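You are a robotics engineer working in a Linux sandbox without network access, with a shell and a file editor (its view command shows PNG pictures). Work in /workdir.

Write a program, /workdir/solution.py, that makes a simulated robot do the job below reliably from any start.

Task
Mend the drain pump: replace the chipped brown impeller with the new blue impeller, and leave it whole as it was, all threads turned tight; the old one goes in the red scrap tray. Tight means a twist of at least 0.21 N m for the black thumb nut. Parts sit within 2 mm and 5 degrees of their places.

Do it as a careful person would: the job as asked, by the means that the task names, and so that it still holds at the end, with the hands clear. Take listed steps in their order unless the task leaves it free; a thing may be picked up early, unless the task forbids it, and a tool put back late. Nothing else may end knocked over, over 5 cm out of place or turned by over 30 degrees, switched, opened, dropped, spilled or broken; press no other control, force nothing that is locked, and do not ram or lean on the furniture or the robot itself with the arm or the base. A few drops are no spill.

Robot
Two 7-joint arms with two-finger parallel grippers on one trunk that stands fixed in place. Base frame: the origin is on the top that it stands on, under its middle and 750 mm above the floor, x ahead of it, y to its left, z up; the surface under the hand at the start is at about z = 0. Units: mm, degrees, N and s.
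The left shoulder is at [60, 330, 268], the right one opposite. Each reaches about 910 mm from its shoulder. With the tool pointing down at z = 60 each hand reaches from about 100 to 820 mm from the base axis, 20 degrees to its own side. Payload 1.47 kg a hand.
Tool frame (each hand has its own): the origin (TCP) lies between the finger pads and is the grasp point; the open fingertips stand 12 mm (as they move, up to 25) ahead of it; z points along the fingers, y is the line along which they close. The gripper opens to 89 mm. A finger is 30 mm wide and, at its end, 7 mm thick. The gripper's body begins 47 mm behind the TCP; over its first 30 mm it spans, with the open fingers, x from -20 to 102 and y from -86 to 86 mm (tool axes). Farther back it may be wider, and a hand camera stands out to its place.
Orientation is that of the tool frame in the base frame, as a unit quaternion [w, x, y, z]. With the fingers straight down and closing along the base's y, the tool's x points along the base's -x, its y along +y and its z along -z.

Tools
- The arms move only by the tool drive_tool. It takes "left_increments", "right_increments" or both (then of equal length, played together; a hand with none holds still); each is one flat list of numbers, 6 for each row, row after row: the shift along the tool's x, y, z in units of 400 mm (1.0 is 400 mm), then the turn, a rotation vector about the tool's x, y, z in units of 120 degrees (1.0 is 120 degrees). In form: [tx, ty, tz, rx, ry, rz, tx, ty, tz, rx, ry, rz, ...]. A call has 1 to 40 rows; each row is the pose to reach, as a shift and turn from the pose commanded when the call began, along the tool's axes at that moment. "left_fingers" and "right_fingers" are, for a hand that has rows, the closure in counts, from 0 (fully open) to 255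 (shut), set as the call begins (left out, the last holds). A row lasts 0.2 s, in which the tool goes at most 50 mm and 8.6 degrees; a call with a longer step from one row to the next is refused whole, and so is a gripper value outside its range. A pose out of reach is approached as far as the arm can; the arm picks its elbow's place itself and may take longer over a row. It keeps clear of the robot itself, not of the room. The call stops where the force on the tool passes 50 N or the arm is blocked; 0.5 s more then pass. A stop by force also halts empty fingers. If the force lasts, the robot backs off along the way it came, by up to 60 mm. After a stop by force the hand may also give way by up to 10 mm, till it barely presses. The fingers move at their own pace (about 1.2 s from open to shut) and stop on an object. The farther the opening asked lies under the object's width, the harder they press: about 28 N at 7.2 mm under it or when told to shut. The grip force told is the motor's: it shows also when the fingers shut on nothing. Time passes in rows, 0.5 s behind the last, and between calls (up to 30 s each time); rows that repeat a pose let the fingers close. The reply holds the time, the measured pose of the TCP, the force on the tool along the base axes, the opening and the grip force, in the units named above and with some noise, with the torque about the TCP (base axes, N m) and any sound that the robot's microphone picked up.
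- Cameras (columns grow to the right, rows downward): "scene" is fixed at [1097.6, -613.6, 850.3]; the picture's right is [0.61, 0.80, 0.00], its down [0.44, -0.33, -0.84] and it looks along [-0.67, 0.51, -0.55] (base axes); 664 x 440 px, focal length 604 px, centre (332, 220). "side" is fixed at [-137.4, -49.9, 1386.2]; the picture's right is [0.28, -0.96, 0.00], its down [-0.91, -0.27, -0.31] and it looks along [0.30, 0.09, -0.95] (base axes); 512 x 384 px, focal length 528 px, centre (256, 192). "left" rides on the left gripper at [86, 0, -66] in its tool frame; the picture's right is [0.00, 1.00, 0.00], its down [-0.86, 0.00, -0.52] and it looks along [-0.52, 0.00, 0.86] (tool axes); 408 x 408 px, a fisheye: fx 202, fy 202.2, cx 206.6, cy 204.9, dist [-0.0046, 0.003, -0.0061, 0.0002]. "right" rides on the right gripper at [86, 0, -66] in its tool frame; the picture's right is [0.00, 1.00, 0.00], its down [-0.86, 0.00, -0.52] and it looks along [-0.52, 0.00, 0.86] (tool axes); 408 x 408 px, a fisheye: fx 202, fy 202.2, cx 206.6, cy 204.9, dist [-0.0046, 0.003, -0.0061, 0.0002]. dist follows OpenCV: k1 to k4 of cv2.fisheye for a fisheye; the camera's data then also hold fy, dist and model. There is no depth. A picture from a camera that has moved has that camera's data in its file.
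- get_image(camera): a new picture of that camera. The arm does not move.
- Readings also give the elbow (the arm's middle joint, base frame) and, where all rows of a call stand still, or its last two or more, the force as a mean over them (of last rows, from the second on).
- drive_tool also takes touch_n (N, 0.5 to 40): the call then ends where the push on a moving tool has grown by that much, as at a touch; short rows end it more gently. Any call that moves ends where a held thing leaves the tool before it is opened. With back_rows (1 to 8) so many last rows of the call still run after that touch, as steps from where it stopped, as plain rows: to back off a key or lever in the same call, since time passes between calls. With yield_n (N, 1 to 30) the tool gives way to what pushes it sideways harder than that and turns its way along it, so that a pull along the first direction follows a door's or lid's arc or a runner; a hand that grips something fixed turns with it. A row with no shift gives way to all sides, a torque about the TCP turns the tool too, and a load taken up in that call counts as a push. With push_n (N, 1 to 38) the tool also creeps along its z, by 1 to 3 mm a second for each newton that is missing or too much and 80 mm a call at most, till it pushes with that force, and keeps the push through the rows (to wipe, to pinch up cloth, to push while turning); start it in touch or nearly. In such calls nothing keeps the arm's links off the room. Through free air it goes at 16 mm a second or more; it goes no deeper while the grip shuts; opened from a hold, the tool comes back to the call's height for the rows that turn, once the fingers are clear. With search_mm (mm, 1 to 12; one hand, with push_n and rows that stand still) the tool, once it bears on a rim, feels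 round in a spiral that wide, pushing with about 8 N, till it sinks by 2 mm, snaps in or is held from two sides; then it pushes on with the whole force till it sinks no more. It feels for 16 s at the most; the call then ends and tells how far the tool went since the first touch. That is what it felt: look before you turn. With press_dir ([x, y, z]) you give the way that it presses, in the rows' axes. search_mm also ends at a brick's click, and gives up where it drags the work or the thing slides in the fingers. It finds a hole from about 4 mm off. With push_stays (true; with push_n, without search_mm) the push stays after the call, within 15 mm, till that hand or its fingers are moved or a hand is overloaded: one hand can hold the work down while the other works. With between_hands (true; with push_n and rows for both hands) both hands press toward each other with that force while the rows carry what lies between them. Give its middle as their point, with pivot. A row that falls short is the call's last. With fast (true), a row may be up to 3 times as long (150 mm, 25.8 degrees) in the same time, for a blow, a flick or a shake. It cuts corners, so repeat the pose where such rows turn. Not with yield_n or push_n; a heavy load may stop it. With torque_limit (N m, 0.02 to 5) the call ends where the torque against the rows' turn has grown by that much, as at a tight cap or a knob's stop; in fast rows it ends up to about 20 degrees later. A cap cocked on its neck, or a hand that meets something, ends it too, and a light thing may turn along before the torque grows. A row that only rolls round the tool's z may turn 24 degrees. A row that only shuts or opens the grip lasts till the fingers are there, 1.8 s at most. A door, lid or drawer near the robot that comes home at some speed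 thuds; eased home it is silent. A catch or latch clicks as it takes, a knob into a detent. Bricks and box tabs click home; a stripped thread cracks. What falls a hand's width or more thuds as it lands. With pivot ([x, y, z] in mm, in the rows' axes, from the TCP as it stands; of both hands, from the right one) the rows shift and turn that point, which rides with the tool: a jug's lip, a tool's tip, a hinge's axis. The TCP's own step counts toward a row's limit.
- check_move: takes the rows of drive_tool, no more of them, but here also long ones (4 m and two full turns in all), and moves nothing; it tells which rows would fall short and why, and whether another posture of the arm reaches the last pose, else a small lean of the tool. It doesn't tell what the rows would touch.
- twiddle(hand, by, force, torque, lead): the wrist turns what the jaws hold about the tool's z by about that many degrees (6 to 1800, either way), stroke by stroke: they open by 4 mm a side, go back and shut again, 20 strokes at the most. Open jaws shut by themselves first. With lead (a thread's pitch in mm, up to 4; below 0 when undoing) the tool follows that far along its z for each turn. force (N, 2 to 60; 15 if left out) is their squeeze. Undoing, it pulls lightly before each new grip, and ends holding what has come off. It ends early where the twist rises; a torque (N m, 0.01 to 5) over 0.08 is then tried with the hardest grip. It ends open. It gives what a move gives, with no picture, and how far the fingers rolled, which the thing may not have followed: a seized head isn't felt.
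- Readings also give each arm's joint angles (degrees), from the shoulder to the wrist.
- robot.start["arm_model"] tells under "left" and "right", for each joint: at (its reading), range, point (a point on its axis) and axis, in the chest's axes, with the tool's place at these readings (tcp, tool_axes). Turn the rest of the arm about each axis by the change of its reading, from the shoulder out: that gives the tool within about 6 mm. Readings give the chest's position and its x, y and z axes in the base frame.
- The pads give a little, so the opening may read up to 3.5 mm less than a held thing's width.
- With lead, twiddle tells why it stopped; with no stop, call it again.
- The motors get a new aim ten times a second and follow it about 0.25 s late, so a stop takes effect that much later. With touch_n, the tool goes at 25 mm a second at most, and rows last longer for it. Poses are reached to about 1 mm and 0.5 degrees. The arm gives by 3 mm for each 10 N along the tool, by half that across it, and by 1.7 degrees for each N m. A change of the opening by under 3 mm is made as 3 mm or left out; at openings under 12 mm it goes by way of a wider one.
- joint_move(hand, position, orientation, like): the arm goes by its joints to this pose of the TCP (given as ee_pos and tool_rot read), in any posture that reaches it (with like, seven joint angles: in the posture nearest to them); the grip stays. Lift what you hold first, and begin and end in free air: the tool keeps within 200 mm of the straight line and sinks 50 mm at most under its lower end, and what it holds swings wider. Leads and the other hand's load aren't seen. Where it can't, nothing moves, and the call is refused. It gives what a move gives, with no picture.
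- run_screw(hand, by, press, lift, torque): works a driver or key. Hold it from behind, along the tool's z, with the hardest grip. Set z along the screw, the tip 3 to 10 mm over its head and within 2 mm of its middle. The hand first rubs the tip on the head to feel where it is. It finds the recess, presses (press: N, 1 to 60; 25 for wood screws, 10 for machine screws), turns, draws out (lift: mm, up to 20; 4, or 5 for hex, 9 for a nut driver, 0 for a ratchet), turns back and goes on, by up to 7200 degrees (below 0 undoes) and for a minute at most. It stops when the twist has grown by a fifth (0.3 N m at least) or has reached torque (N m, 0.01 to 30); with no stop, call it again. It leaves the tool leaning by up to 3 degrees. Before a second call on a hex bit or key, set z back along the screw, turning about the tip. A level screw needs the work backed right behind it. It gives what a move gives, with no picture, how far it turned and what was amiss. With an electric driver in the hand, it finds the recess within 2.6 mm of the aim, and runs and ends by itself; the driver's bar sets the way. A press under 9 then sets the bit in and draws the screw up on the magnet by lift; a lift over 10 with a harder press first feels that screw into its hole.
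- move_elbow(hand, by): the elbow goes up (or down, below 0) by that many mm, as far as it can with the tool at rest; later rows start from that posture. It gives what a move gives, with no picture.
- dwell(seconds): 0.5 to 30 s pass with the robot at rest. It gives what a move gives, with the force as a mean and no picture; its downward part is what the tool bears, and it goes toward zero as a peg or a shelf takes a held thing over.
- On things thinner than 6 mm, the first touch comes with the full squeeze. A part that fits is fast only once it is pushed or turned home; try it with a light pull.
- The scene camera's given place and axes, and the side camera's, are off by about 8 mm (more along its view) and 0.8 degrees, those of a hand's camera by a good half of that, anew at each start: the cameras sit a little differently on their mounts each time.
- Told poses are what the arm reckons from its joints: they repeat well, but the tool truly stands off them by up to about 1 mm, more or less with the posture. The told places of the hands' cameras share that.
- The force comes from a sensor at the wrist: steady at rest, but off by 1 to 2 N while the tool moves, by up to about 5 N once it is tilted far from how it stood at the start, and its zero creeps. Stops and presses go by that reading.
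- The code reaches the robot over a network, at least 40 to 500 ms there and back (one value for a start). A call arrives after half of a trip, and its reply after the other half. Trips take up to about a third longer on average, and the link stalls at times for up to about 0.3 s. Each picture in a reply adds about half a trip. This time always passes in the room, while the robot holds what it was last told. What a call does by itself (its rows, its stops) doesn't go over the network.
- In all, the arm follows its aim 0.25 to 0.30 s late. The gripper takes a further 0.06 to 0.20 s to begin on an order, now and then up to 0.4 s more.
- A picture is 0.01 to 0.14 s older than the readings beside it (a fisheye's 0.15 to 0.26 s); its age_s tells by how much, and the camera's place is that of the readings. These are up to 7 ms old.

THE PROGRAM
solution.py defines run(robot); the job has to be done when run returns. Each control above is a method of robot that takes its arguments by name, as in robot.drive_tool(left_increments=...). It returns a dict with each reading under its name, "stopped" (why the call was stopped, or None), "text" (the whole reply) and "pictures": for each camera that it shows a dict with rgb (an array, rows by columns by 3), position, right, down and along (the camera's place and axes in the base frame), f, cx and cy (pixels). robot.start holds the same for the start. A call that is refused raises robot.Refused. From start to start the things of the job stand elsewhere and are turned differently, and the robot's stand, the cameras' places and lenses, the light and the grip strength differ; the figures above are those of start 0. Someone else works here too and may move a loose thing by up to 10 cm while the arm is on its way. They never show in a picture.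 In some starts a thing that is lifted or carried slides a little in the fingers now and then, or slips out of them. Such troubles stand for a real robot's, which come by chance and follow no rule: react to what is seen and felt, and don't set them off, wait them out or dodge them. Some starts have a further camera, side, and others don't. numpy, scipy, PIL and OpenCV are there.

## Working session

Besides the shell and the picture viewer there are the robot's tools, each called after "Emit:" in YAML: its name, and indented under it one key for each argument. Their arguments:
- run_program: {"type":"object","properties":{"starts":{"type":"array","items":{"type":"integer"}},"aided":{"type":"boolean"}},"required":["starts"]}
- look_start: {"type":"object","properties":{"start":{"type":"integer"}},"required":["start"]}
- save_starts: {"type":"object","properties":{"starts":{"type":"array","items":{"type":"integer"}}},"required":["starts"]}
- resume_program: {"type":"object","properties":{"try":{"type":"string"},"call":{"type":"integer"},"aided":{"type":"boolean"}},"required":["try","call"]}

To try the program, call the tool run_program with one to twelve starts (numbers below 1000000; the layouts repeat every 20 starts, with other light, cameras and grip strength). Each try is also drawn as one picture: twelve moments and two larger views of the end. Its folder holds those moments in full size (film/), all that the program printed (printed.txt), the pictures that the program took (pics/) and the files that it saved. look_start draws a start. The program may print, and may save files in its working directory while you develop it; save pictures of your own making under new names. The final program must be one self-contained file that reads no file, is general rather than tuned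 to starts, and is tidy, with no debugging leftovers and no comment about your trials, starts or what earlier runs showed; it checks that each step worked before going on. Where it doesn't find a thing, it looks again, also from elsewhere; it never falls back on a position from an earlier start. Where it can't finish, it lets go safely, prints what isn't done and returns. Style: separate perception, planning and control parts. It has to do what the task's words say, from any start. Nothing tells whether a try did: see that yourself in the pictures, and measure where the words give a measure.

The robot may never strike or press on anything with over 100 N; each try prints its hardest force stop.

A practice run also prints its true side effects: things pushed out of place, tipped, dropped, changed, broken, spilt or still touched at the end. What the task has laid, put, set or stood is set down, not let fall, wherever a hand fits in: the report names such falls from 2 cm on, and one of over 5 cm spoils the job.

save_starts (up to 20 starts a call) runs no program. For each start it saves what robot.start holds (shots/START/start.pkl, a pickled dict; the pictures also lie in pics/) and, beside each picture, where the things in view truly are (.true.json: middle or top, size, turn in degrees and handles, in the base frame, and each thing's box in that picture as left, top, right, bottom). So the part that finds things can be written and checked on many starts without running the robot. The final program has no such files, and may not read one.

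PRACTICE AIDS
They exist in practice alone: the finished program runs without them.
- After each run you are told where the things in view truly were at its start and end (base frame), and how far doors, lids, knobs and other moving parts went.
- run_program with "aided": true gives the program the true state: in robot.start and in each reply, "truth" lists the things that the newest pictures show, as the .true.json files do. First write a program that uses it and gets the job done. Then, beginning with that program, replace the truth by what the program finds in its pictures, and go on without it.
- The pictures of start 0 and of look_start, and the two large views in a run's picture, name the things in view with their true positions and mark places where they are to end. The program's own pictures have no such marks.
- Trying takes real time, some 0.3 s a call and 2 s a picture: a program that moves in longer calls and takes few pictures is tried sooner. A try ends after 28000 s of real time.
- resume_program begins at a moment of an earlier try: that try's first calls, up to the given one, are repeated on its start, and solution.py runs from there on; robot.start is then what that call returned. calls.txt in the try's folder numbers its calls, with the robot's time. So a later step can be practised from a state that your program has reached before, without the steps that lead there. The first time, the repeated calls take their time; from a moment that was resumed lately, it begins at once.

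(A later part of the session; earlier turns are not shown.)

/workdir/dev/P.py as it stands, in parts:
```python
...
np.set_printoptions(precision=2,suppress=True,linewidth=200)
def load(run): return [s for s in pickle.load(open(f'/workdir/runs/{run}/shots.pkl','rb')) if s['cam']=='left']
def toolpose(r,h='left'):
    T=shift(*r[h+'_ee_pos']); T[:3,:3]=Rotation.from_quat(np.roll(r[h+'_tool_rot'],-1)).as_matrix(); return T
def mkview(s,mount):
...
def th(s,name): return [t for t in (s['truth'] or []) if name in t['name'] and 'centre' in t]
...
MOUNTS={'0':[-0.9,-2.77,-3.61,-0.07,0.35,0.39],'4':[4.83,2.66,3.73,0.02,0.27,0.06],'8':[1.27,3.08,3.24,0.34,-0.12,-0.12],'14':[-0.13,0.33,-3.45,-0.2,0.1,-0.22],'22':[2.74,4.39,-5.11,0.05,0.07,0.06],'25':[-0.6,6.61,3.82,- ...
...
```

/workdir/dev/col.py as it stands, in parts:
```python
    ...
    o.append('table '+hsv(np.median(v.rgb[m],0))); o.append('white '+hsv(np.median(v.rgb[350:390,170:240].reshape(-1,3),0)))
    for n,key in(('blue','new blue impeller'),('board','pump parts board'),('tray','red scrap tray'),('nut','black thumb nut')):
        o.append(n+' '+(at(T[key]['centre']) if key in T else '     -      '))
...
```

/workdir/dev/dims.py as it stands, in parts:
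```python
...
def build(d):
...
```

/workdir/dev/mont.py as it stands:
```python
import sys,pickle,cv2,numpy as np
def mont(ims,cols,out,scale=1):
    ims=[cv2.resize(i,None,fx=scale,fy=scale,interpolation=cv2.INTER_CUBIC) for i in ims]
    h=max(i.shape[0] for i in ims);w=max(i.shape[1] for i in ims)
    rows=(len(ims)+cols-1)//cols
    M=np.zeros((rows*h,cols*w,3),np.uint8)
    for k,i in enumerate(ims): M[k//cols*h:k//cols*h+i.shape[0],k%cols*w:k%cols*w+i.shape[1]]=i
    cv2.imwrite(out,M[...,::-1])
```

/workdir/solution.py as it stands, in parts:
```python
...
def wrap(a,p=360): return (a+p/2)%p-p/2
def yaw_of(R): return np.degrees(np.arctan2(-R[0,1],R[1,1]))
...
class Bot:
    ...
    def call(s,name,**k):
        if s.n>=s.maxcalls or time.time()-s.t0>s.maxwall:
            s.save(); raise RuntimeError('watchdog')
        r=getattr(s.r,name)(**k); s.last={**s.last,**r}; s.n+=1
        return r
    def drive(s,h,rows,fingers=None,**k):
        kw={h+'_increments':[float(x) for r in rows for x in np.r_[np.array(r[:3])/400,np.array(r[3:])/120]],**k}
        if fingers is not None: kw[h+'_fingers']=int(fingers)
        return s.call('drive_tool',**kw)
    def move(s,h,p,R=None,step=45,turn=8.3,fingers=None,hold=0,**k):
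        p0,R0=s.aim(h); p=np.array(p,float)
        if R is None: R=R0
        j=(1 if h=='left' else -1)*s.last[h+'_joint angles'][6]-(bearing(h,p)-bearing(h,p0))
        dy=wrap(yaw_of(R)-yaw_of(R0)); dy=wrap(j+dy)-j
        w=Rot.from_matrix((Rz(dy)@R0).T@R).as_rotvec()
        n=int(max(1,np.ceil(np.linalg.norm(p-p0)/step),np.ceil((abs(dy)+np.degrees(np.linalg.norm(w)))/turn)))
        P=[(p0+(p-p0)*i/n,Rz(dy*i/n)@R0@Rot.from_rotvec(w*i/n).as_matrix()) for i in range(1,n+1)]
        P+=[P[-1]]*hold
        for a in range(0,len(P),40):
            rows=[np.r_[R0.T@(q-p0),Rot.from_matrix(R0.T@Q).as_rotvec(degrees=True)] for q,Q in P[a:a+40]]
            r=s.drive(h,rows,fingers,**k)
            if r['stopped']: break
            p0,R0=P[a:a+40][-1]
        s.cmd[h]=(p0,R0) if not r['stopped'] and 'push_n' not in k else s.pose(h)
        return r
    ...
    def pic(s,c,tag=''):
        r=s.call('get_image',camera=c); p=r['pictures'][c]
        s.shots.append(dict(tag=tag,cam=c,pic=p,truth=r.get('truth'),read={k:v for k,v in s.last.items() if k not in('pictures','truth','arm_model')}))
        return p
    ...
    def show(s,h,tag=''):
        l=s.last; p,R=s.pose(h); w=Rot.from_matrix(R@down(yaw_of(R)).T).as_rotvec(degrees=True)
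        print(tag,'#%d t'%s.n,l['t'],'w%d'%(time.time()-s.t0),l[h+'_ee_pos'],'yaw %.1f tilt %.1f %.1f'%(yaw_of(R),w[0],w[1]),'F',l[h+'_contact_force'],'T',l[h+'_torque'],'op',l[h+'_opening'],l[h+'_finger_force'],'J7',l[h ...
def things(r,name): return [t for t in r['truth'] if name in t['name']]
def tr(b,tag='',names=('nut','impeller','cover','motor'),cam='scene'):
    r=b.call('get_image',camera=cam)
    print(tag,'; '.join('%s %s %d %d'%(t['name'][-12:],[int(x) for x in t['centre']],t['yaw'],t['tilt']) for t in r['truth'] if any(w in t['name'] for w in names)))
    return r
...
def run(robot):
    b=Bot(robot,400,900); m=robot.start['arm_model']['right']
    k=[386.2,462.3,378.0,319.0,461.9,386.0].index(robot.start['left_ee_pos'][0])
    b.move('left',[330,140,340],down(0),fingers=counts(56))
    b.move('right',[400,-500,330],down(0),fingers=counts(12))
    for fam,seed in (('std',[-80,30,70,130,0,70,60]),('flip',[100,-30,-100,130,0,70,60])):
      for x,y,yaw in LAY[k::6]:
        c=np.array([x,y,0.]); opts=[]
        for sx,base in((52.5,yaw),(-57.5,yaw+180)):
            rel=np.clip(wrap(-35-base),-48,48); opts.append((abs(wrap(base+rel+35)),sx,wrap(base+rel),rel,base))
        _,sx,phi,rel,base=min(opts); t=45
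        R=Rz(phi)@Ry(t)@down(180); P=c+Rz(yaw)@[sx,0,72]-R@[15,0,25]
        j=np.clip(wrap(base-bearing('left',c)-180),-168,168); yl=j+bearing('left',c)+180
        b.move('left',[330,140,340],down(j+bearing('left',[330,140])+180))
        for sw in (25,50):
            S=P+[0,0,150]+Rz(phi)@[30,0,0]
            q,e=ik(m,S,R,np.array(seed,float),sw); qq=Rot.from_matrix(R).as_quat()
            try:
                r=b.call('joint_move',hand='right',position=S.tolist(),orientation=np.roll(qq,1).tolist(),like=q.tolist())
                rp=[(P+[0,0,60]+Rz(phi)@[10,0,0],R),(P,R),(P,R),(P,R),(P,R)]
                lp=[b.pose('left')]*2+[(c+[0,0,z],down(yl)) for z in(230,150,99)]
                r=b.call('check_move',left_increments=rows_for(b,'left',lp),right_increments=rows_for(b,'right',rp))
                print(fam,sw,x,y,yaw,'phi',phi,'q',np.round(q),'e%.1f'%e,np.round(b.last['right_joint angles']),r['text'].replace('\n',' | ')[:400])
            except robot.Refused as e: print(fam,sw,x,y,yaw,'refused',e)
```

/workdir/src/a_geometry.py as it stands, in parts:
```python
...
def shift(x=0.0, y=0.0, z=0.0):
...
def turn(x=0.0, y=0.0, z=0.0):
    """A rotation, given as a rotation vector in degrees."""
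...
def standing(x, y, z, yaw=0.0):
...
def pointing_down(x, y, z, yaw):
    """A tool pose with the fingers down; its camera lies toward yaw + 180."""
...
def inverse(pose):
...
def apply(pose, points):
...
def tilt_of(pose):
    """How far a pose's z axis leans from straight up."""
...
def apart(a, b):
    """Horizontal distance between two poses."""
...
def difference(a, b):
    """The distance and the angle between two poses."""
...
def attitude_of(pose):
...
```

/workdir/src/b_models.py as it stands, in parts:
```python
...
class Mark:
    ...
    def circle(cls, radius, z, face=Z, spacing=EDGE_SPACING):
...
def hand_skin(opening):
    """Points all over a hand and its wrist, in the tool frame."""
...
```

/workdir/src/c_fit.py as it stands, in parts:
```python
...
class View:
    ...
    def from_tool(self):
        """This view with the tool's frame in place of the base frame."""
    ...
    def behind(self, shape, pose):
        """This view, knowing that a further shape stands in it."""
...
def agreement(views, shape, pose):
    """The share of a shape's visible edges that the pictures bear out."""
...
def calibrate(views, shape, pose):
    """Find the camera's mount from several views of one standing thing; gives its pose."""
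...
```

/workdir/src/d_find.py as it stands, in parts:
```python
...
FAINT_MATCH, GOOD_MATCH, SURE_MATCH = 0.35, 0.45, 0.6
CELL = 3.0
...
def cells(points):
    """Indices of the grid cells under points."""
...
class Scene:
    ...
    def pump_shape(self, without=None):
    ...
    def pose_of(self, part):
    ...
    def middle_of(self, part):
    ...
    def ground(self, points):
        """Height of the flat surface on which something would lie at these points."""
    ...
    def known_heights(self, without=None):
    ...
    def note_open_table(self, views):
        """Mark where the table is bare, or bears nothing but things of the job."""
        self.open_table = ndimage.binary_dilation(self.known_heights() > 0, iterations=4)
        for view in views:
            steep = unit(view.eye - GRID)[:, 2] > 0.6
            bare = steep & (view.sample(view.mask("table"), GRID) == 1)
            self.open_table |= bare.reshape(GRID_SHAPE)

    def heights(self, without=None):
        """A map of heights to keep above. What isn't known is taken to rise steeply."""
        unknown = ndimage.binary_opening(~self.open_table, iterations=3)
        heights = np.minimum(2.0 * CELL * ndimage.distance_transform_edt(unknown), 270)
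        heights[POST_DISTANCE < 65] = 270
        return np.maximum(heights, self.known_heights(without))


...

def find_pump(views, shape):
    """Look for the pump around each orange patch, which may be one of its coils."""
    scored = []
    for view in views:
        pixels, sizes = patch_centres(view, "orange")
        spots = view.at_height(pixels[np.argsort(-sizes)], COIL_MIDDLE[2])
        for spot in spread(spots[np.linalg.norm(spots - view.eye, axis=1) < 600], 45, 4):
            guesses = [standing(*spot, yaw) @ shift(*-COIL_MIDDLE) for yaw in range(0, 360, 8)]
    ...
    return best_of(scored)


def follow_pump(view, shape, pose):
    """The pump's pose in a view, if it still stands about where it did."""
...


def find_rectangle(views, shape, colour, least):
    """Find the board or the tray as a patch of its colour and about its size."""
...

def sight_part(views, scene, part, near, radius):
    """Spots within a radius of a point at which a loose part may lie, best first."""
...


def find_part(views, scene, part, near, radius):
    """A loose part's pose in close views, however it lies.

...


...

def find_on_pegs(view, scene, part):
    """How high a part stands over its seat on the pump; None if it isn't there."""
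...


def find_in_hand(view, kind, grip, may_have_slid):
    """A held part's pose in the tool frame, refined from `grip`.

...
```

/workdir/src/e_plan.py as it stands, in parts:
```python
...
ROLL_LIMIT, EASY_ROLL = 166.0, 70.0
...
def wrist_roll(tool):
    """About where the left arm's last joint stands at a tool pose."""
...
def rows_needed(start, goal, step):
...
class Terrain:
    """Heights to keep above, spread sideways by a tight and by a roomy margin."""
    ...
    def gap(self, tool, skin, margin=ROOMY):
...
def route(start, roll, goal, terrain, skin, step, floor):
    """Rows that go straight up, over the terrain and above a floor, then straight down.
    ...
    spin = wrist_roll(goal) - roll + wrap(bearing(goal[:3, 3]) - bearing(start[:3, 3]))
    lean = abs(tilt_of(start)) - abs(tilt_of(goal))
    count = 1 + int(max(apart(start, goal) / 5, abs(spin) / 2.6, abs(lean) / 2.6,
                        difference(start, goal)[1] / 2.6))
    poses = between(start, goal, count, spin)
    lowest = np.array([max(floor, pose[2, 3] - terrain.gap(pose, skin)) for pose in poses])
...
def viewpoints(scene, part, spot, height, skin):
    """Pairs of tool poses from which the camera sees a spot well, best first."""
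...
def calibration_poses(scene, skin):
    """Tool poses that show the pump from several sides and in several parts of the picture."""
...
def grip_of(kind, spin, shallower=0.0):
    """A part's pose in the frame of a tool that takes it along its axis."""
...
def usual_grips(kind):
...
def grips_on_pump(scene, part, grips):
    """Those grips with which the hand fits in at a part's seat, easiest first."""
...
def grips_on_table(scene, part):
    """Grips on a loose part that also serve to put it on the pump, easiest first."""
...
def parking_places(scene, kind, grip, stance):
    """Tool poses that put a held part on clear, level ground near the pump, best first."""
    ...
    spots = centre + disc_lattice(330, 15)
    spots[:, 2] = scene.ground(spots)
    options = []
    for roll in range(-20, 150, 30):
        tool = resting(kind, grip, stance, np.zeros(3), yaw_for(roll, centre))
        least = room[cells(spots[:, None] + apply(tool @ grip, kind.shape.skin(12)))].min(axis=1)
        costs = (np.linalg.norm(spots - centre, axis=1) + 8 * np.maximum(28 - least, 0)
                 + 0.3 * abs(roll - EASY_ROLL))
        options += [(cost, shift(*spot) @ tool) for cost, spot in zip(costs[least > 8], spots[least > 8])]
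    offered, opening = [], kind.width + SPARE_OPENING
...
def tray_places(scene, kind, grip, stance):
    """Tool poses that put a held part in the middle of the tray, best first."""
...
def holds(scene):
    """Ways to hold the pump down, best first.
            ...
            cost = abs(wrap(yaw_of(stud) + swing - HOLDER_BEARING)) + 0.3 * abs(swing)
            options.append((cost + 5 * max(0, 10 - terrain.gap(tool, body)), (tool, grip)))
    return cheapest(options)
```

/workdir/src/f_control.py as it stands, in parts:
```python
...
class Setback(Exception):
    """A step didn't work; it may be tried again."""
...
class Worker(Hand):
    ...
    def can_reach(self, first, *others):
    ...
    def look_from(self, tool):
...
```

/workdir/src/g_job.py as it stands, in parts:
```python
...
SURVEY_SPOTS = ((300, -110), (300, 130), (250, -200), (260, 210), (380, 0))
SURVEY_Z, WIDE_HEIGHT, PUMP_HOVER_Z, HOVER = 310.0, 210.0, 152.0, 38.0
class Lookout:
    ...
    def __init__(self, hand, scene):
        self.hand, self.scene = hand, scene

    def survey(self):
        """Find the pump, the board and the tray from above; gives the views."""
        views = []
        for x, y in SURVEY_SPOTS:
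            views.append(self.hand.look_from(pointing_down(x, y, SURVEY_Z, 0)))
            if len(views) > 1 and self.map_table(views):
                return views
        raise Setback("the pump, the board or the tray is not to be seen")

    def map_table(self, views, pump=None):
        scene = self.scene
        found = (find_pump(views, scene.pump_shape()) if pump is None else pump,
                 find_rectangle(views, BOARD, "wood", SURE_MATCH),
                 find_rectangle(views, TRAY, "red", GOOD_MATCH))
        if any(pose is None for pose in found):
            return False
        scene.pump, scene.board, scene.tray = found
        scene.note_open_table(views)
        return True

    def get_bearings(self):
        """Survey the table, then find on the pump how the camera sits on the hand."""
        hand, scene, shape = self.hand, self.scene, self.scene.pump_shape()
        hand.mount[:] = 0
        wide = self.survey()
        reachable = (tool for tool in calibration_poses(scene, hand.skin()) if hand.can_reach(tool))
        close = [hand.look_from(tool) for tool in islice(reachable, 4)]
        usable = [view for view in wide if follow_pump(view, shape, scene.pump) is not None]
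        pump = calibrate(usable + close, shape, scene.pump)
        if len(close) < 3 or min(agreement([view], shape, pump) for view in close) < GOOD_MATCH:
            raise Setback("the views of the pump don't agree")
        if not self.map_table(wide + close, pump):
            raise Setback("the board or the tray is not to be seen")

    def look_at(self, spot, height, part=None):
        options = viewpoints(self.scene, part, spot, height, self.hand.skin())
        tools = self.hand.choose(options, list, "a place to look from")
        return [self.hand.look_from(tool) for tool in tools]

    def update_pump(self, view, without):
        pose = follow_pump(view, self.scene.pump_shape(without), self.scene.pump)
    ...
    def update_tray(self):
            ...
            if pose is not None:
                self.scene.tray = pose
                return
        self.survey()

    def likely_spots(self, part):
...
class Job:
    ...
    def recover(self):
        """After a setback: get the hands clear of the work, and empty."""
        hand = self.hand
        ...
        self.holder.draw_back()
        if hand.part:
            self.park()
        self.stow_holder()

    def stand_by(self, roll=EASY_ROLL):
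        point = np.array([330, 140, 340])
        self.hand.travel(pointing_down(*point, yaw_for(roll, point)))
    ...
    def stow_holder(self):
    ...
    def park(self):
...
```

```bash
        if part.mounted or within(self.scene.pump, 95, 70, self.scene.middle_of(part)):
            self.take(part)
            self.park()
            self.lookout.locate(part)

    def scrap(self, part):
        if not part.mounted:
            self.lookout.locate(part)
        if not self.lies_in_tray(part):
            self.take(part)
            self.lookout.update_tray()
            self.set_down(tray_places(self.scene, part.kind, self.hand.grip, self.stance()))
            self.lookout.locate(part)
        if not self.lies_in_tray(part):
            raise Setback(f"the {part.kind.name} doesn't lie in the tray")
        self.stow_holder()

    def lies_in_tray(self, part):
        middle = self.scene.middle_of(part)
        return within(self.scene.tray, 52, 42, middle) and middle[2] < 30

    def take(self, part):
        if not part.mounted:
            self.pick_up(part)
        elif part.kind is THUMB_NUT:
            self.unscrew(part)
        elif part.kind is PUMP_COVER:
            self.lift_off(part)
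        else:
            self.pull_off(part)

    def unscrew(self, nut):
        hand = self.hand
        for _ in range(8):
            hand.reach_down(self.lookout.inspect(nut))
            hand.twiddle(by=-1800, force=30, lead=-THREAD_PITCH, torque=0.8)
            if abs(hand.opening - nut.kind.width) < 4:
                hand.note_hold(nut, grip_of(nut.kind, 0))
                self.draw_off(20, 8)
                return
            hand.back_off(25)
        raise Setback("the thumb nut doesn't come off")

    def lift_off(self, part):
        self.hand.reach_down(self.lookout.inspect(part))
        self.hand.grasp(part)
        self.draw_off(part.kind.peg_z + 8 - self.hand.held_pose[2, 3], 10)

    def pull_off(self, impeller):
        hand, holder, scene = self.hand, self.holder, self.scene
        self.lookout.inspect(impeller)
        self.stand_by()
        tool, grip = next((hold for hold in holds(scene)[:5] if holder.get_ready(hold[0])), (None, None))
        if tool is None:
            raise Setback("the right hand can't get at the pump")
        self.stand_by(wrist_roll(scene.pump @ inverse(grip)))
        holder.bear_down(tool)
        hand.reach_down(self.lookout.inspect(
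            impeller, [grip], obstacle=(fingers_shape(HOLDER_OPENING), holder.pose)))
        hand.grasp(impeller)
        gripped, unloaded = hand.aim, hand.force[2]
        stopped = hand.drive(straight(gripped, shift(z=36) @ gripped, 1.5))
        hand.check_hold()
        if stopped or unloaded - hand.force[2] > 6:
            hand.feel(gripped, 40)
            hand.let_go()
            impeller.mounted = True
            raise Setback("the impeller doesn't come off its shaft")
        self.draw_off(20, 8)
        holder.draw_back()

    def draw_off(self, distance, force):
        """Lift the held part straight up, making sure that it comes freely."""
        snagged = self.hand.feel(shift(z=distance) @ self.hand.aim, force, step=4)
        self.hand.check_hold()
        if snagged:
            raise Setback(f"the {self.hand.part.kind.name} doesn't come away freely")

    def pick_up(self, part, views=()):
        hand, scene, kind = self.hand, self.scene, part.kind

        def poses_of(grip):
            tool = part.pose @ inverse(grip)
            return tool @ shift(z=-HOVER), tool

        grip = hand.choose(grips_on_table(scene, part), poses_of, f"the {kind.name}")
        hand.travel(poses_of(grip)[0], kind.width + SPARE_OPENING)
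        pose = follow_part([*views, scene.around(hand.look(), part)], scene, part)
        if pose is None:
            raise Setback(f"the {kind.name} no longer lies where it was seen")
        part.pose = pose
        hand.reach_down(poses_of(grip)[1])
        hand.grasp(part)
        hand.measure_grip(may_have_slid=False)
        self.draw_off(15, 8)

    def stance(self):
        """The attitude of the tool that holds its part upright."""
        return attitude_of(inverse(self.hand.grip))

    def park(self):
        self.set_down(parking_places(self.scene, self.hand.part.kind, self.hand.grip, self.stance()))

    def set_down(self, places):
        hand, part = self.hand, self.hand.part
        tool = hand.choose(places, lambda tool: (shift(z=20) @ tool, tool), "a place to put it down")
        hand.travel(shift(z=20) @ tool)
        touched = hand.feel(shift(z=-12) @ tool, TOUCH_FORCE)
        hand.check_hold()
        if not touched or hand.pose[2, 3] - tool[2, 3] > 10:
            raise Setback(f"the {part.kind.name} didn't come to rest at the height of the ground")
        hand.let_go()
        part.pose = tool @ hand.grip

    # Putting parts on

    def install(self, part):
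        if not part.mounted:
            views = self.lookout.locate(part)
            if not part.mounted:
                self.pick_up(part, views)
                self.offer(part)
        if part.kind is THUMB_NUT:
            self.screw_down(part)
        elif part.kind is NEW_IMPELLER:
            self.press_home(part)
        self.lookout.inspect(part)
        if part.lift > SEATED:
            self.take(part)
            raise Setback(f"the {part.kind.name} stood {part.lift:.1f} mm above its seat")

    def offer(self, part):
        """Bring the held part over its pegs, put it onto them and let go."""
        hand, scene, kind = self.hand, self.scene, part.kind

        def tool_at(z, grip):
            return scene.pump @ shift(z=z - part.seat[2, 3]) @ part.seat @ inverse(grip)

        hand.grip = hand.choose(grips_on_pump(scene, part, alike_grips(kind, hand.grip)),
                                lambda grip: (tool_at(STUD_Z + 12, grip), tool_at(kind.on_z, grip)),
                                f"the place of the {kind.name}")
        hand.travel(tool_at(STUD_Z + 12, hand.grip))
        self.lookout.update_pump(hand.measure_grip(may_have_slid=True), without=part)
        if hand.feel(tool_at(kind.peg_z + 6, hand.grip), TOUCH_FORCE, step=5):
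            raise Setback(f"the {kind.name} met something above its place")
        self.lookout.update_pump(hand.measure_grip(may_have_slid=True), without=part)
        hand.settle(tool_at(kind.peg_z + 4, hand.grip))

        hand.feel(shift(z=part.seat[2, 3] - 4 - hand.held_pose[2, 3]) @ hand.aim, kind.push, step=1)
        hand.check_hold()
        if hand.held_pose[2, 3] > kind.on_z:
            hand.push(kind.push + 2, search_mm=3)
            hand.check_hold()
        if hand.held_pose[2, 3] > kind.on_z:
            raise Setback(f"the {kind.name} didn't go onto its place")
        part.lift = max(0, hand.let_go()[2, 3] - part.seat[2, 3])
        part.mounted = True

    def press_home(self, impeller):
        """Press the impeller down on its shaft with the shut fingertips."""
        hand = self.hand
        tool = self.lookout.inspect(impeller)
        hand.set_fingers(0)
        tool = shift(z=DECK_Z + IMPELLER_HEIGHT + fingertip_reach(0) - tool[2, 3]) @ tool
        hand.settle(shift(z=impeller.lift + 8) @ tool)
        if not hand.feel(shift(z=-8) @ tool, TOUCH_FORCE):
            raise Setback("the fingertips didn't meet the impeller")
        hand.push(38)
        hand.back_off(30)

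    def screw_down(self, nut):
        for _ in range(7):
            self.hand.reach_down(self.lookout.inspect(nut))
            stopped = self.hand.twiddle(by=1800, force=20, lead=THREAD_PITCH, torque=TIGHTENING_TORQUE)
            self.hand.back_off(25)
            if "torque asked for" in stopped:
                return
        self.take(nut)
        raise Setback("the thumb nut doesn't come tight")


def run(robot):
    Job(robot).run()
E
python - <<'E'
p='/workdir/src/d_find.py'; s=open(p).read()
s=s.replace('def find_rectangle(views, shape, colour):','def find_rectangle(views, shape, colour, least):')
a=s.index('def find_rectangle'); b=s.index('def colour_spots')
s=s[:a]+s[a:b].replace('return best_of(scored)','return best_of(scored, least)')+s[b:]
open(p,'w').write(s)
p='/workdir/src/b_models.py'; s=open(p).read()
s=s.replace('PLATE_Z, BOARD_Z, TRAY_FLOOR_Z = 8.0, 8.0, 4.0\n','PLATE_Z, BOARD_Z, TRAY_FLOOR_Z = 8.0, 8.0, 4.0\nIMPELLER_HEIGHT = 19.0\n')
open(p,'w').write(s)
E
grep -h "twist\|torque asked" runs/0*/log.txt runs/0*/printed.txt | cut -c1-260 | sort | uniq -c | sort -rn | head -8; head -c 1500 runs/011_start4/calls.txt
```

```text
      1 fingers rolled: 213.0 | strokes: 4 | stopped: the twist at the wrist rose to the torque asked for
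      1 fingers rolled: 158.0 | strokes: 3 | stopped: the twist at the wrist rose to the torque asked for
      1 fingers rolled: 154.0 | strokes: 3 | stopped: the twist at the wrist rose to the torque asked for
      1  #275 t 1075.9 w1819 [323.5, -173.9, 135.5] yaw 38.8 tilt 0.4 -0.1 F [-0.1, -0.7, 0.4] T [0.08, -0.02, -0.02] op 39.2 0.1 J7 -103.4 the twist at the wrist rose to the torque asked for
      1  #272 t 916.2 w1484 [215.6, -311.7, 133.1] yaw -126.1 tilt 0.5 0.1 F [0.6, -0.1, -0.4] T [-0.01, 0.09, 0.0] op 38.8 0.0 J7 129.2 the twist at the wrist rose to the torque asked for
      1  #246 t 879.9 w1443 [246.9, -95.4, 131.4] yaw 19.3 tilt -0.1 0.5 F [-0.2, -0.2, 0.4] T [0.03, -0.04, 0.0] op 42.0 0.1 J7 -86.8 the twist at the wrist rose to the torque asked for
1 2.2 s drive_tool
2 2.4 s get_image
3 4.0 s drive_tool
4 10.9 s drive_tool
5 12.6 s drive_tool
6 12.7 s check_move
7 12.8 s check_move
8 13.0 s check_move
9 13.1 s check_move
10 13.3 s check_move
11 13.4 s check_move
12 13.5 s check_move
13 13.7 s check_move
14 13.8 s check_move
15 13.9 s check_move
16 14.1 s check_move
17 14.2 s check_move
18 14.3 s check_move
19 14.6 s check_move
20 14.7 s check_move
21 14.8 s check_move
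22 15.0 s check_move
23 15.1 s check_move
24 15.3 s check_move
25 15.4 s check_move
26 15.5 s check_move
27 15.7 s check_move
28 15.8 s check_move
29 15.9 s check_move
30 16.1 s check_move
31 16.2 s check_move
32 16.3 s check_move
33 16.5 s check_move
34 16.6 s check_move
35 16.7 s check_move
36 16.9 s check_move
37 17.0 s check_move
38 17.1 s check_move
39 17.3 s check_move
40 17.4 s check_move
41 17.5 s check_move
42 17.7 s check_move
43 17.8 s check_move
44 17.9 s check_move
45 18.1 s check_move
46 18.2 s check_move
47 18.3 s check_move
48 18.5 s check_move
49 18.6 s check_move
50 18.7 s check_move
51 18.9 s check_move
52 19.0 s check_move
53 19.1 s check_move
54 19.3 s check_move
55 19.4 s check_move
56 19.6 s check_move
57 19.7 s check_move
58 19.8 s check_move
59 20.0 s check_move
60 20.1 s check_move
61 20.2 s check_move
62 20.4 s check_move
63 20.5 s check_move
64 20.6 s check_move
65 20.8 s check_move
66 20.9 s check_move
67 21.1 s check_move
68 21.2 s check_move
69 21.3 s check_move
```

```bash
cd /workdir; python - <<'E'
p='src/g_job.py'; s=open(p).read()
a=s.index('    def survey(self):'); b=s.index('    def look_at(self')
s=s[:a]+'''    def survey(self):
        """Find the pump, the board and the tray from above; gives the views."""
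        scene, views = self.scene, []
        for x, y in SURVEY_SPOTS:
            views.append(self.hand.look_from(pointing_down(x, y, SURVEY_Z, 0)))
            if len(views) > 1 and self.map_table(views, find_pump(views, scene.pump_shape())):
                break
        if scene.pump is None or scene.board is None or scene.tray is None:
            raise Setback("the pump, the board or the tray is not to be seen")
        return views

    def map_table(self, views, pump):
        """Note what the views show; tells whether they show all."""
        found = {"pump": pump,
                 "board": find_rectangle(views, BOARD, "wood", SURE_MATCH),
                 "tray": find_rectangle(views, TRAY, "red", GOOD_MATCH)}
        for name, pose in found.items():
            if pose is not None:
                setattr(self.scene, name, pose)
        self.scene.note_open_table(views)
        return all(pose is not None for pose in found.values())

    def get_bearings(self):
        """Survey the table, then find on the pump how the camera sits on the hand."""
        hand, scene, shape = self.hand, self.scene, self.scene.pump_shape()
        hand.mount[:] = 0
        wide = self.survey()
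        reachable = (tool for tool in calibration_poses(scene, hand.skin()) if hand.can_reach(tool))
        close = [hand.look_from(tool) for tool in islice(reachable, 4)]
        usable = [view for view in wide if follow_pump(view, shape, scene.pump) is not None]
        if len(close) < 3:
            raise Setback("the hand can't look at the pump from enough sides")
        pump = calibrate(usable + close, shape, scene.pump)
        if min(agreement([view], shape, pump) for view in close) < GOOD_MATCH:
            raise Setback("the views of the pump don't agree")
        scene.open_table[:] = False
        self.map_table(wide + close, pump)
        self.has_bearings = True

'''+s[b:]
s=s.replace('''        self.hand, self.scene = hand, scene

    def survey''','''        self.hand, self.scene = hand, scene
        self.has_bearings = False

    def survey''')
s=s.replace('''        if pose is None:
            self.survey()
            raise Setback("the pump didn't show''','''        if pose is None:
            raise Setback("the pump didn't show''')
s=s.replace('''                self.scene.tray = pose
                return
        self.survey()
''','''                self.scene.tray = pose
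                return
        raise Setback("the tray didn't show where it stood")
''')
s=s.replace('''        if hand.part:
            self.park()
        self.stow_holder()
''','''        if hand.part:
            self.park()
        if self.lookout.has_bearings:
            self.stow_holder()
            self.lookout.survey()
''').replace('"""After a setback: get the hands clear of the work, and empty."""','"""After a setback: get the hands empty and clear of the work, and look round anew."""')
open(p,'w').write(s)
p='src/d_find.py'; s=open(p).read()
s=s.replace("self.open_table = ndimage.binary_dilation(self.known_heights() > 0, iterations=4)","self.open_table |= ndimage.binary_dilation(self.known_heights() > 0, iterations=4)")
open(p,'w').write(s)
E
cat > dev/wrap.py <<'E'


# ---------------- dev wrapper ----------------
import time, pickle, builtins, traceback, functools
_log = open('log.txt', 'w'); _t0 = time.time(); _shots = []; _n = [0]; _job = []
def log(*a): builtins.print(*a, file=_log, flush=True)
def print(*a):
    builtins.print(*a); log('!!', '#%d' % _n[0], *a)
def _p(T):
    if T is None: return 'None'
    return '[%.1f %.1f %.1f] y%.1f t%.1f' % (*T[:3, 3], wrap(yaw_of(T)), tilt_of(T))
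class Spy:
    def __init__(s, robot): s.r = robot; s.start = robot.start; s.Refused = robot.Refused; s.last = dict(robot.start)
    def __getattr__(s, name):
        def call(**k):
            if _n[0] > MAXCALLS or time.time() - _t0 > MAXWALL: raise RuntimeError('watchdog')
            h = k.get('hand') or ('right' if 'right_increments' in k else 'left')
            rows = len(k.get(h + '_increments', [])) // 6
            opts = ' '.join('%s=%s' % (a, np.round(v, 2).tolist()) for a, v in k.items() if not a.endswith('increments') and a not in ('hand', 'camera', 'orientation'))
            _n[0] += 1
            try: r = getattr(s.r, name)(**k)
            except s.Refused as e:
                log('#%d' % _n[0], name, h, opts, 'REFUSED', e); raise
            s.last.update(r); l = s.last
            text = ' | '.join(x for x in r['text'].split('\n') if not x.startswith(('left', 'right', 'chest', 't:')))
            if name == 'check_move':
                log('#%d check %s %d %s' % (_n[0], h[0], rows, r['text'].replace('\n', ' | ')[:230])); return r
            if name == 'get_image':
                _shots.append(dict(tag='#%d' % _n[0], cam='left', pic=r['pictures']['left'], truth=r.get('truth'), read={a: v for a, v in l.items() if a not in ('pictures', 'truth', 'arm_model')}))
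                log('#%d pic%d' % (_n[0], len(_shots) - 1), '; '.join('%s %s %d %d' % (t['name'].replace('black thumb ', '').replace('pump ', '').replace(' impeller', '').replace('chipped ', '').replace('new ', ''), ','.join('%d' % x for x in t['centre']), t['yaw'], t['tilt']) for t in r.get('truth') or [] if 'centre' in t and any(w in t['name'] for w in ('nut', 'impeller', 'cover', 'motor'))))
                return r
            T = shift(*l[h + '_ee_pos']); T[:3, :3] = Rotation.from_quat(np.roll(l[h + '_tool_rot'], -1)).as_matrix()
            log('#%d t%.0f w%d %s %s%d %s ->' % (_n[0], l['t'], time.time() - _t0, name[:5], h[0].upper(), rows, opts), _p(T), 'F', l[h + '_contact_force'], 'Tz', l[h + '_torque'][2], 'op', l[h + '_opening'], 'J7 %d' % l[h + '_joint angles'][6], ('RF %s' % l['right_contact_force']) if h == 'left' and _job and _job[0].holder.at_pump else '', text[:170])
            return r
        return call
def _spy(name, fmt):
    f = globals()[name]
    @functools.wraps(f)
    def g(*a, **k):
        t = time.process_time(); r = f(*a, **k); log('  *', name, fmt(r, *a, **k), '%.1fs' % (time.process_time() - t)); return r
    globals()[name] = g
def _ag(views, shape, T): return '' if T is None else 'ag ' + ' '.join('%.2f' % agreement([v], shape, T) for v in views)
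_spy('find_pump', lambda r, v, s: _p(r) + _ag(v, s, r))
_spy('calibrate', lambda r, v, s, p: _p(r) + _ag(v, s, r) + ' mount %s' % v[0].mount.round(2).tolist())
_spy('follow_pump', lambda r, v, s, p: _p(r) + _ag([v], s, r))
_spy('find_rectangle', lambda r, v, s, c, l: c + _p(r) + _ag(v, s, r))
_spy('find_part', lambda r, v, sc, p, n, rad: p.kind.name + _p(r) + _ag(v, p.kind.shape, r))
_spy('follow_part', lambda r, v, sc, p: p.kind.name + _p(r) + _ag(v, p.kind.shape, r))
_spy('sight_part', lambda r, v, sc, p, n, rad: p.kind.name + str(np.round(r).astype(int).tolist()))
_spy('find_on_pegs', lambda r, v, sc, p: '%s %s' % (p.kind.name, r if r is None else '%.1f' % r + _ag([v.behind(sc.pump_shape(p), sc.pump)], p.kind.shape, sc.pump @ shift(z=r) @ p.seat)))
_spy('find_in_hand', lambda r, v, k, g, m: '%s slid=%s %s -> %s %s world %s' % (k.name, m, _p(g), _p(r), _ag([v.from_tool()], k.shape, r), _p(None if r is None else v.tool @ r)))
_persevere = Job.persevere
def _pers(self, name, *a):
    log('==', name, '#%d' % _n[0], 'w%d' % (time.time() - _t0))
    sc = self.scene
    pickle.dump(dict(mount=self.hand.mount, pump=sc.pump, board=sc.board, tray=sc.tray, open=np.packbits(sc.open_table), parts=[(p.mounted, p.lift, p.pose, p.trace) for p in sc.parts]), open('state_%d.pkl' % _n[0], 'wb'))
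    return _persevere(self, name, *a)
Job.persevere = _pers
MAXCALLS, MAXWALL = 1300, 5400
def main(job): job.run()
def run(robot):
    try:
        job = Job(Spy(robot)); _job.append(job); main(job)
    except Exception:
        log(traceback.format_exc()); builtins.print(traceback.format_exc()[-600:])
    finally:
        pickle.dump(_shots, open('shots.pkl', 'wb'))
E
cat > build.sh <<'E'
#!/bin/bash
# build.sh            -> final solution.py
# build.sh dev [x.py] -> with the dev wrapper (and an extra experiment)
cd /workdir
cat src/[a-h]_*.py > solution.py
if [ "$1" = dev ]; then cat dev/wrap.py >> solution.py; [ -n "$2" ] && cat "$2" >> solution.py; fi
python -m py_compile solution.py && wc -l solution.py
E
chmod +x build.sh; ./build.sh dev
cat > dev/t7.py <<'E'
from P import *
# offline test of planning on recorded survey + truth
def mapim(H): 
    im=cv2.applyColorMap(np.uint8(np.clip(H,0,255)),cv2.COLORMAP_TURBO)[...,::-1]; return cv2.resize(np.ascontiguousarray(im[::-1,::-1][30:260,90:350]),None,fx=2,fy=2,interpolation=cv2.INTER_NEAREST)
def px(p): i,j=cells(np.array(p)); return int((439-j-90)*2),int((299-i-30)*2)
ims=[]
for k in ('0','4','8','14','22','25'):
    S=load('009_start'+k); mount=np.array(MOUNTS[k]); sc=Scene()
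    V=[mkview(s,mount) for s in S if s['tag'] in('over','pump')]
    t=time.time(); sc.pump=find_pump(V[:1],sc.pump_shape()); sc.board=find_rectangle(V[:1],BOARD,'wood',.6); sc.tray=find_rectangle(V[:1],TRAY,'red',.45)
    sc.note_open_table(V); t1=time.time()
    b=th(S[0],'blue')[0]; sc.new.pose=standing(*b['centre'][:2],8,b['yaw'])
    out=[]
    for part in (*sc.nuts,sc.cover):
        g=grips_on_pump(sc,part,usual_grips(part.kind)); tool=sc.pose_of(part)@inverse(g[0]); part.mounted=False
        P=list(islice(parking_places(sc,part.kind,g[0],attitude_of(inverse(g[0]))),3))
        skin=np.r_[hand_skin(27),apply(g[0],part.kind.shape.skin(6))]
        R=route(shift(z=50)@tool,wrist_roll(tool),shift(z=20)@P[0],Terrain(np.maximum(sc.heights()+10,33)),skin,18,0)
        assert max(rows_needed(a,b,18) for a,b in zip(R,R[1:]))<1.01
        part.pose=P[0]@g[0]
        out.append((len(g),part.pose[:3,3].round(),round(wrist_roll(P[0])),len(R),len(grips_on_table(sc,part)),len(viewpoints(sc,part,sc.middle_of(part),70,hand_skin(43)))))
    print(k,'%.1f %.1f'%(t1-t,time.time()-t1),out,len(grips_on_pump(sc,sc.old,usual_grips(OLD_IMPELLER))),len(grips_on_table(sc,sc.new)),len(tray_places(sc,OLD_IMPELLER,grip_of(OLD_IMPELLER,0),attitude_of(inverse(grip_of(OLD_IMPELLER,0))))))
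    im=mapim(sc.heights()); h=holds(sc)[0][0]
    for q in apply(h,hand_skin(13))[::12]: cv2.circle(im,px(q),1,(255,255,255),-1)
    ims.append(im)
print([np.round(r[:3,3]).tolist() for r in R])
mont(ims,3,'/workdir/v/m.png')
E
cd dev; python t7.py
```

```text
1933 solution.py
0 0.9 0.8 [(22, array([ 380., -136.,    0.]), 59, 19, 28, 11), (23, array([380., -76.,   0.]), 55, 19, 45, 11), (22, array([ 440., -196.,    0.]), 57, 19, 63, 11)] 2 12 14
4 1.9 0.7 [(21, array([ 347., -257.,    0.]), 60, 19, 28, 11), (22, array([ 347., -197.,    0.]), 57, 19, 51, 11), (22, array([ 407., -317.,    0.]), 58, 22, 63, 11)] 1 12 13
8 1.9 0.7 [(16, array([ 236., -242.,    0.]), 35, 19, 30, 11), (22, array([266., -47.,   0.]), 53, 18, 36, 11), (22, array([ 326., -257.,    0.]), 57, 20, 63, 11)] 2 12 10
14 1.9 0.7 [(22, array([ 472., -187.,    0.]), 62, 19, 21, 11), (22, array([ 232., -247.,    0.]), 54, 21, 36, 11), (22, array([ 202., -142.,    0.]), 83, 18, 63, 11)] 2 9 14
22 1.9 0.7 [(22, array([378., -49.,   0.]), 56, 20, 47, 11), (22, array([ 213., -229.,    0.]), -9, 19, 21, 10), (22, array([ 543., -274.,    0.]), 27, 29, 60, 11)] 2 9 12
25 1.9 0.7 [(22, array([307., -52.,   0.]), 88, 18, 32, 11), (22, array([367., -82.,   0.]), 54, 22, 48, 11), (22, array([ 457., -127.,    0.]), 20, 24, 60, 11)] 2 12 16
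[[247.0, -157.0, 190.0], [247.0, -157.0, 190.0], [262.0, -155.0, 190.0], [277.0, -153.0, 190.0], [291.0, -151.0, 190.0], [306.0, -149.0, 190.0], [321.0, -147.0, 190.0], [335.0, -145.0, 186.0], [350.0, -142.0, 186.0], [360.0, -141.0, 173.0], [364.0, -140.0, 165.0], [369.0, -140.0, 156.0], [374.0, -139.0, 148.0], [379.0, -138.0, 140.0], [384.0, -138.0, 132.0], [389.0, -137.0, 124.0], [394.0, -136.0, 116.0], [399.0, -135.0, 108.0], [408.0, -134.0, 95.0], [423.0, -132.0, 95.0], [438.0, -130.0, 95.0], [452.0, -128.0, 95.0], [457.0, -127.0, 95.0], [457.0, -127.0, 82.0]]
```

View /workdir/v/m.png

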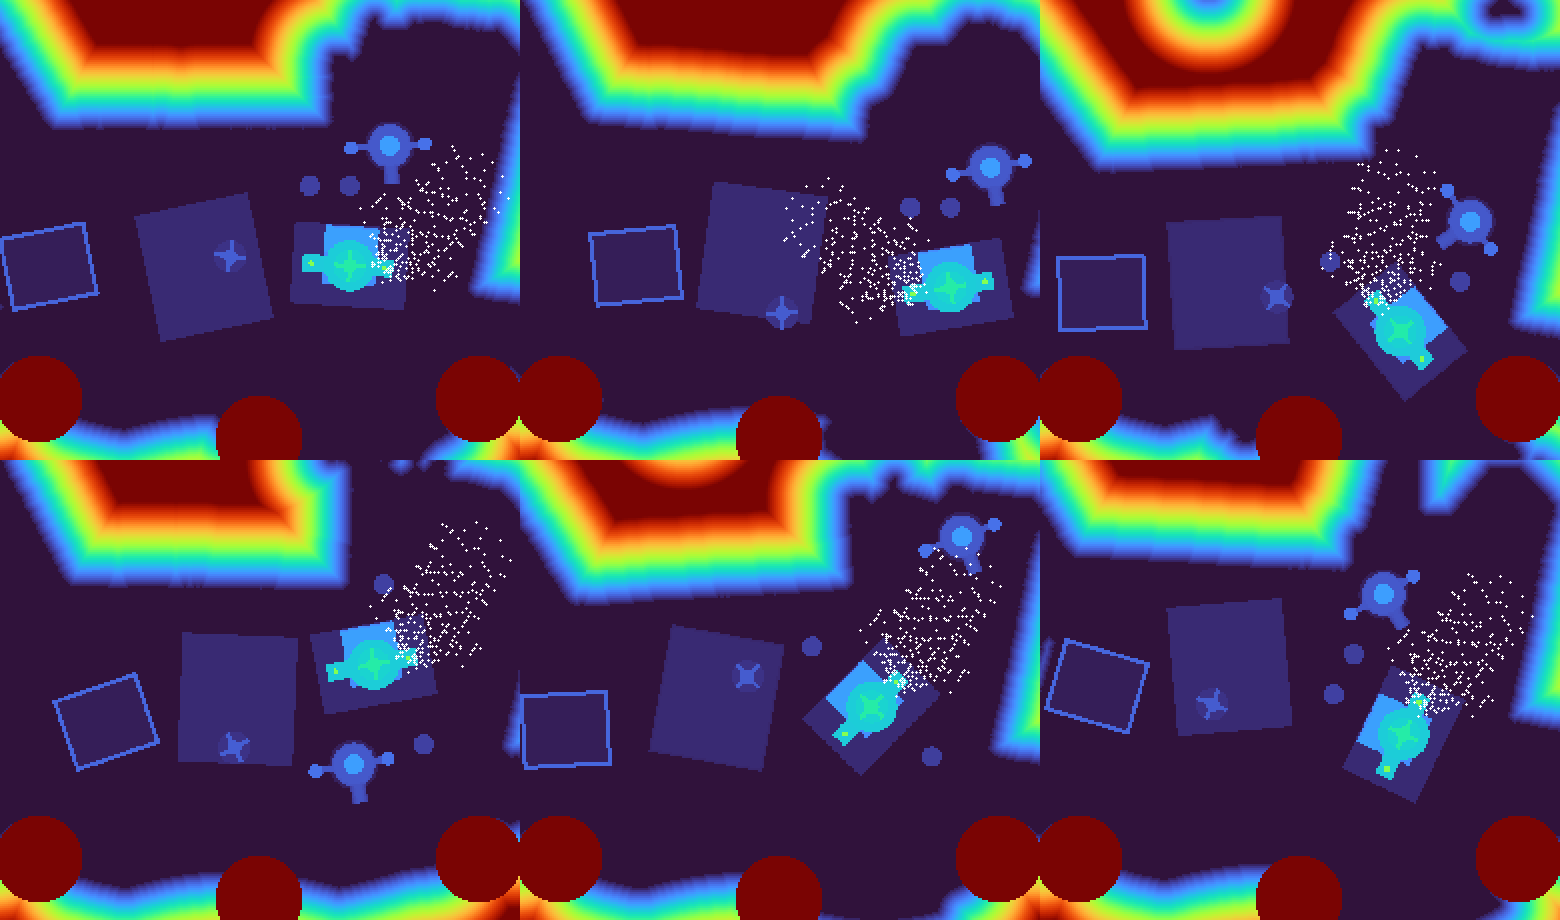

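```bash
cd /workdir; python - <<'E'
p='src/d_find.py'; s=open(p).read()
s=s.replace('''        unknown = ndimage.binary_opening(~self.open_table, iterations=3)
''','''        known = self.known_heights(without)
        patches, _ = ndimage.label(~ndimage.binary_opening(~self.open_table, iterations=3))
        unknown = ~np.isin(patches, patches[known > 0]) | (patches == 0)
''').replace("return np.maximum(heights, self.known_heights(without))","return np.maximum(heights, known)")
s=s.replace('''        heights = np.minimum(2.0 * CELL * ndimage.distance_transform_edt(unknown), 270)
''','''        heights = np.minimum(2.0 * CELL * ndimage.distance_transform_edt(np.pad(unknown, 1))[1:-1, 1:-1], 270)
''') if False else s
open(p,'w').write(s)
p='src/e_plan.py'; s=open(p).read()
s=s.replace("cost + 5 * max(0, 10 - terrain.gap(tool, body))","cost + np.clip(10 - terrain.gap(tool, body), 0, 25)")
s=s.replace('''        costs = (np.linalg.norm(spots - centre, axis=1) + 8 * np.maximum(28 - least, 0)
                 + 0.3 * abs(roll - EASY_ROLL))
''','''        costs = distances + 8 * np.maximum(28 - least, 0) + 0.3 * abs(roll - EASY_ROLL)
''').replace('''    spots[:, 2] = scene.ground(spots)
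''','''    spots[:, 2] = scene.ground(spots)
    distances = sum(share * np.linalg.norm(spots - pose[:3, 3], axis=1)
                    for share, pose in ((1, scene.pump), (0.5, scene.board)))
''')
s=s.replace("    lean = abs(tilt_of(start)) - abs(tilt_of(goal))\n","").replace('''    count = 1 + int(max(apart(start, goal) / 5, abs(spin) / 2.6, abs(lean) / 2.6,
                        difference(start, goal)[1] / 2.6))
''','''    angle = abs(spin) + difference(turn(z=spin) @ start, goal)[1]
    count = 1 + int(max(apart(start, goal) / 5, angle / 2.6))
''')
open(p,'w').write(s)
E
./build.sh dev; cd dev; python t7.py | cut -c1-330 | head -6; python - <<'E'
from P import *
sc=Scene(); H=sc.heights(); print(H.min(),H[cells(np.array([300.,0,0]))],H[cells(np.array([300.,-300,0]))])
E
```

```text
1935 solution.py
0 1.1 1.0 [(22, array([380., -91.,   0.]), 56, 21, 41, 11), (23, array([215.,  74.,   8.]), 62, 21, 66, 11), (22, array([ 425., -181.,    0.]), 58, 18, 63, 11)] 2 12 14
4 2.3 0.9 [(21, array([ 242., -107.,    0.]), 93, 25, 30, 11), (22, array([ 332., -167.,    0.]), 57, 18, 48, 11), (22, array([ 392., -242.,    0.]), 56, 18, 63, 11)] 1 12 13
8 2.4 0.9 [(16, array([266., -47.,   0.]), 53, 25, 33, 11), (22, array([221., 103.,   8.]), 46, 25, 66, 11), (22, array([ 296., -257.,    0.]), 60, 18, 66, 11)] 2 12 10
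14 2.4 0.9 [(22, array([292.,  -7.,   8.]), 66, 26, 51, 11), (22, array([352.,  -7.,   8.]), 89, 19, 54, 11), (22, array([ 202., -142.,    0.]), 83, 18, 63, 11)] 2 9 14
22 2.3 0.7 [(22, array([363., -49.,   0.]), 87, 18, 32, 11), (22, array([183., -34.,   0.]), 77, 18, 36, 11), (22, array([273.,  86.,   8.]), 25, 24, 60, 11)] 2 0 12
25 2.0 0.9 [(22, array([307., -37.,   0.]), 57, 20, 51, 11), (22, array([232., -22.,   0.]), 35, 18, 44, 11), (22, array([397., -52.,   0.]), 110, 21, 60, 11)] 2 12 16
6.0 270.0 270.0
```

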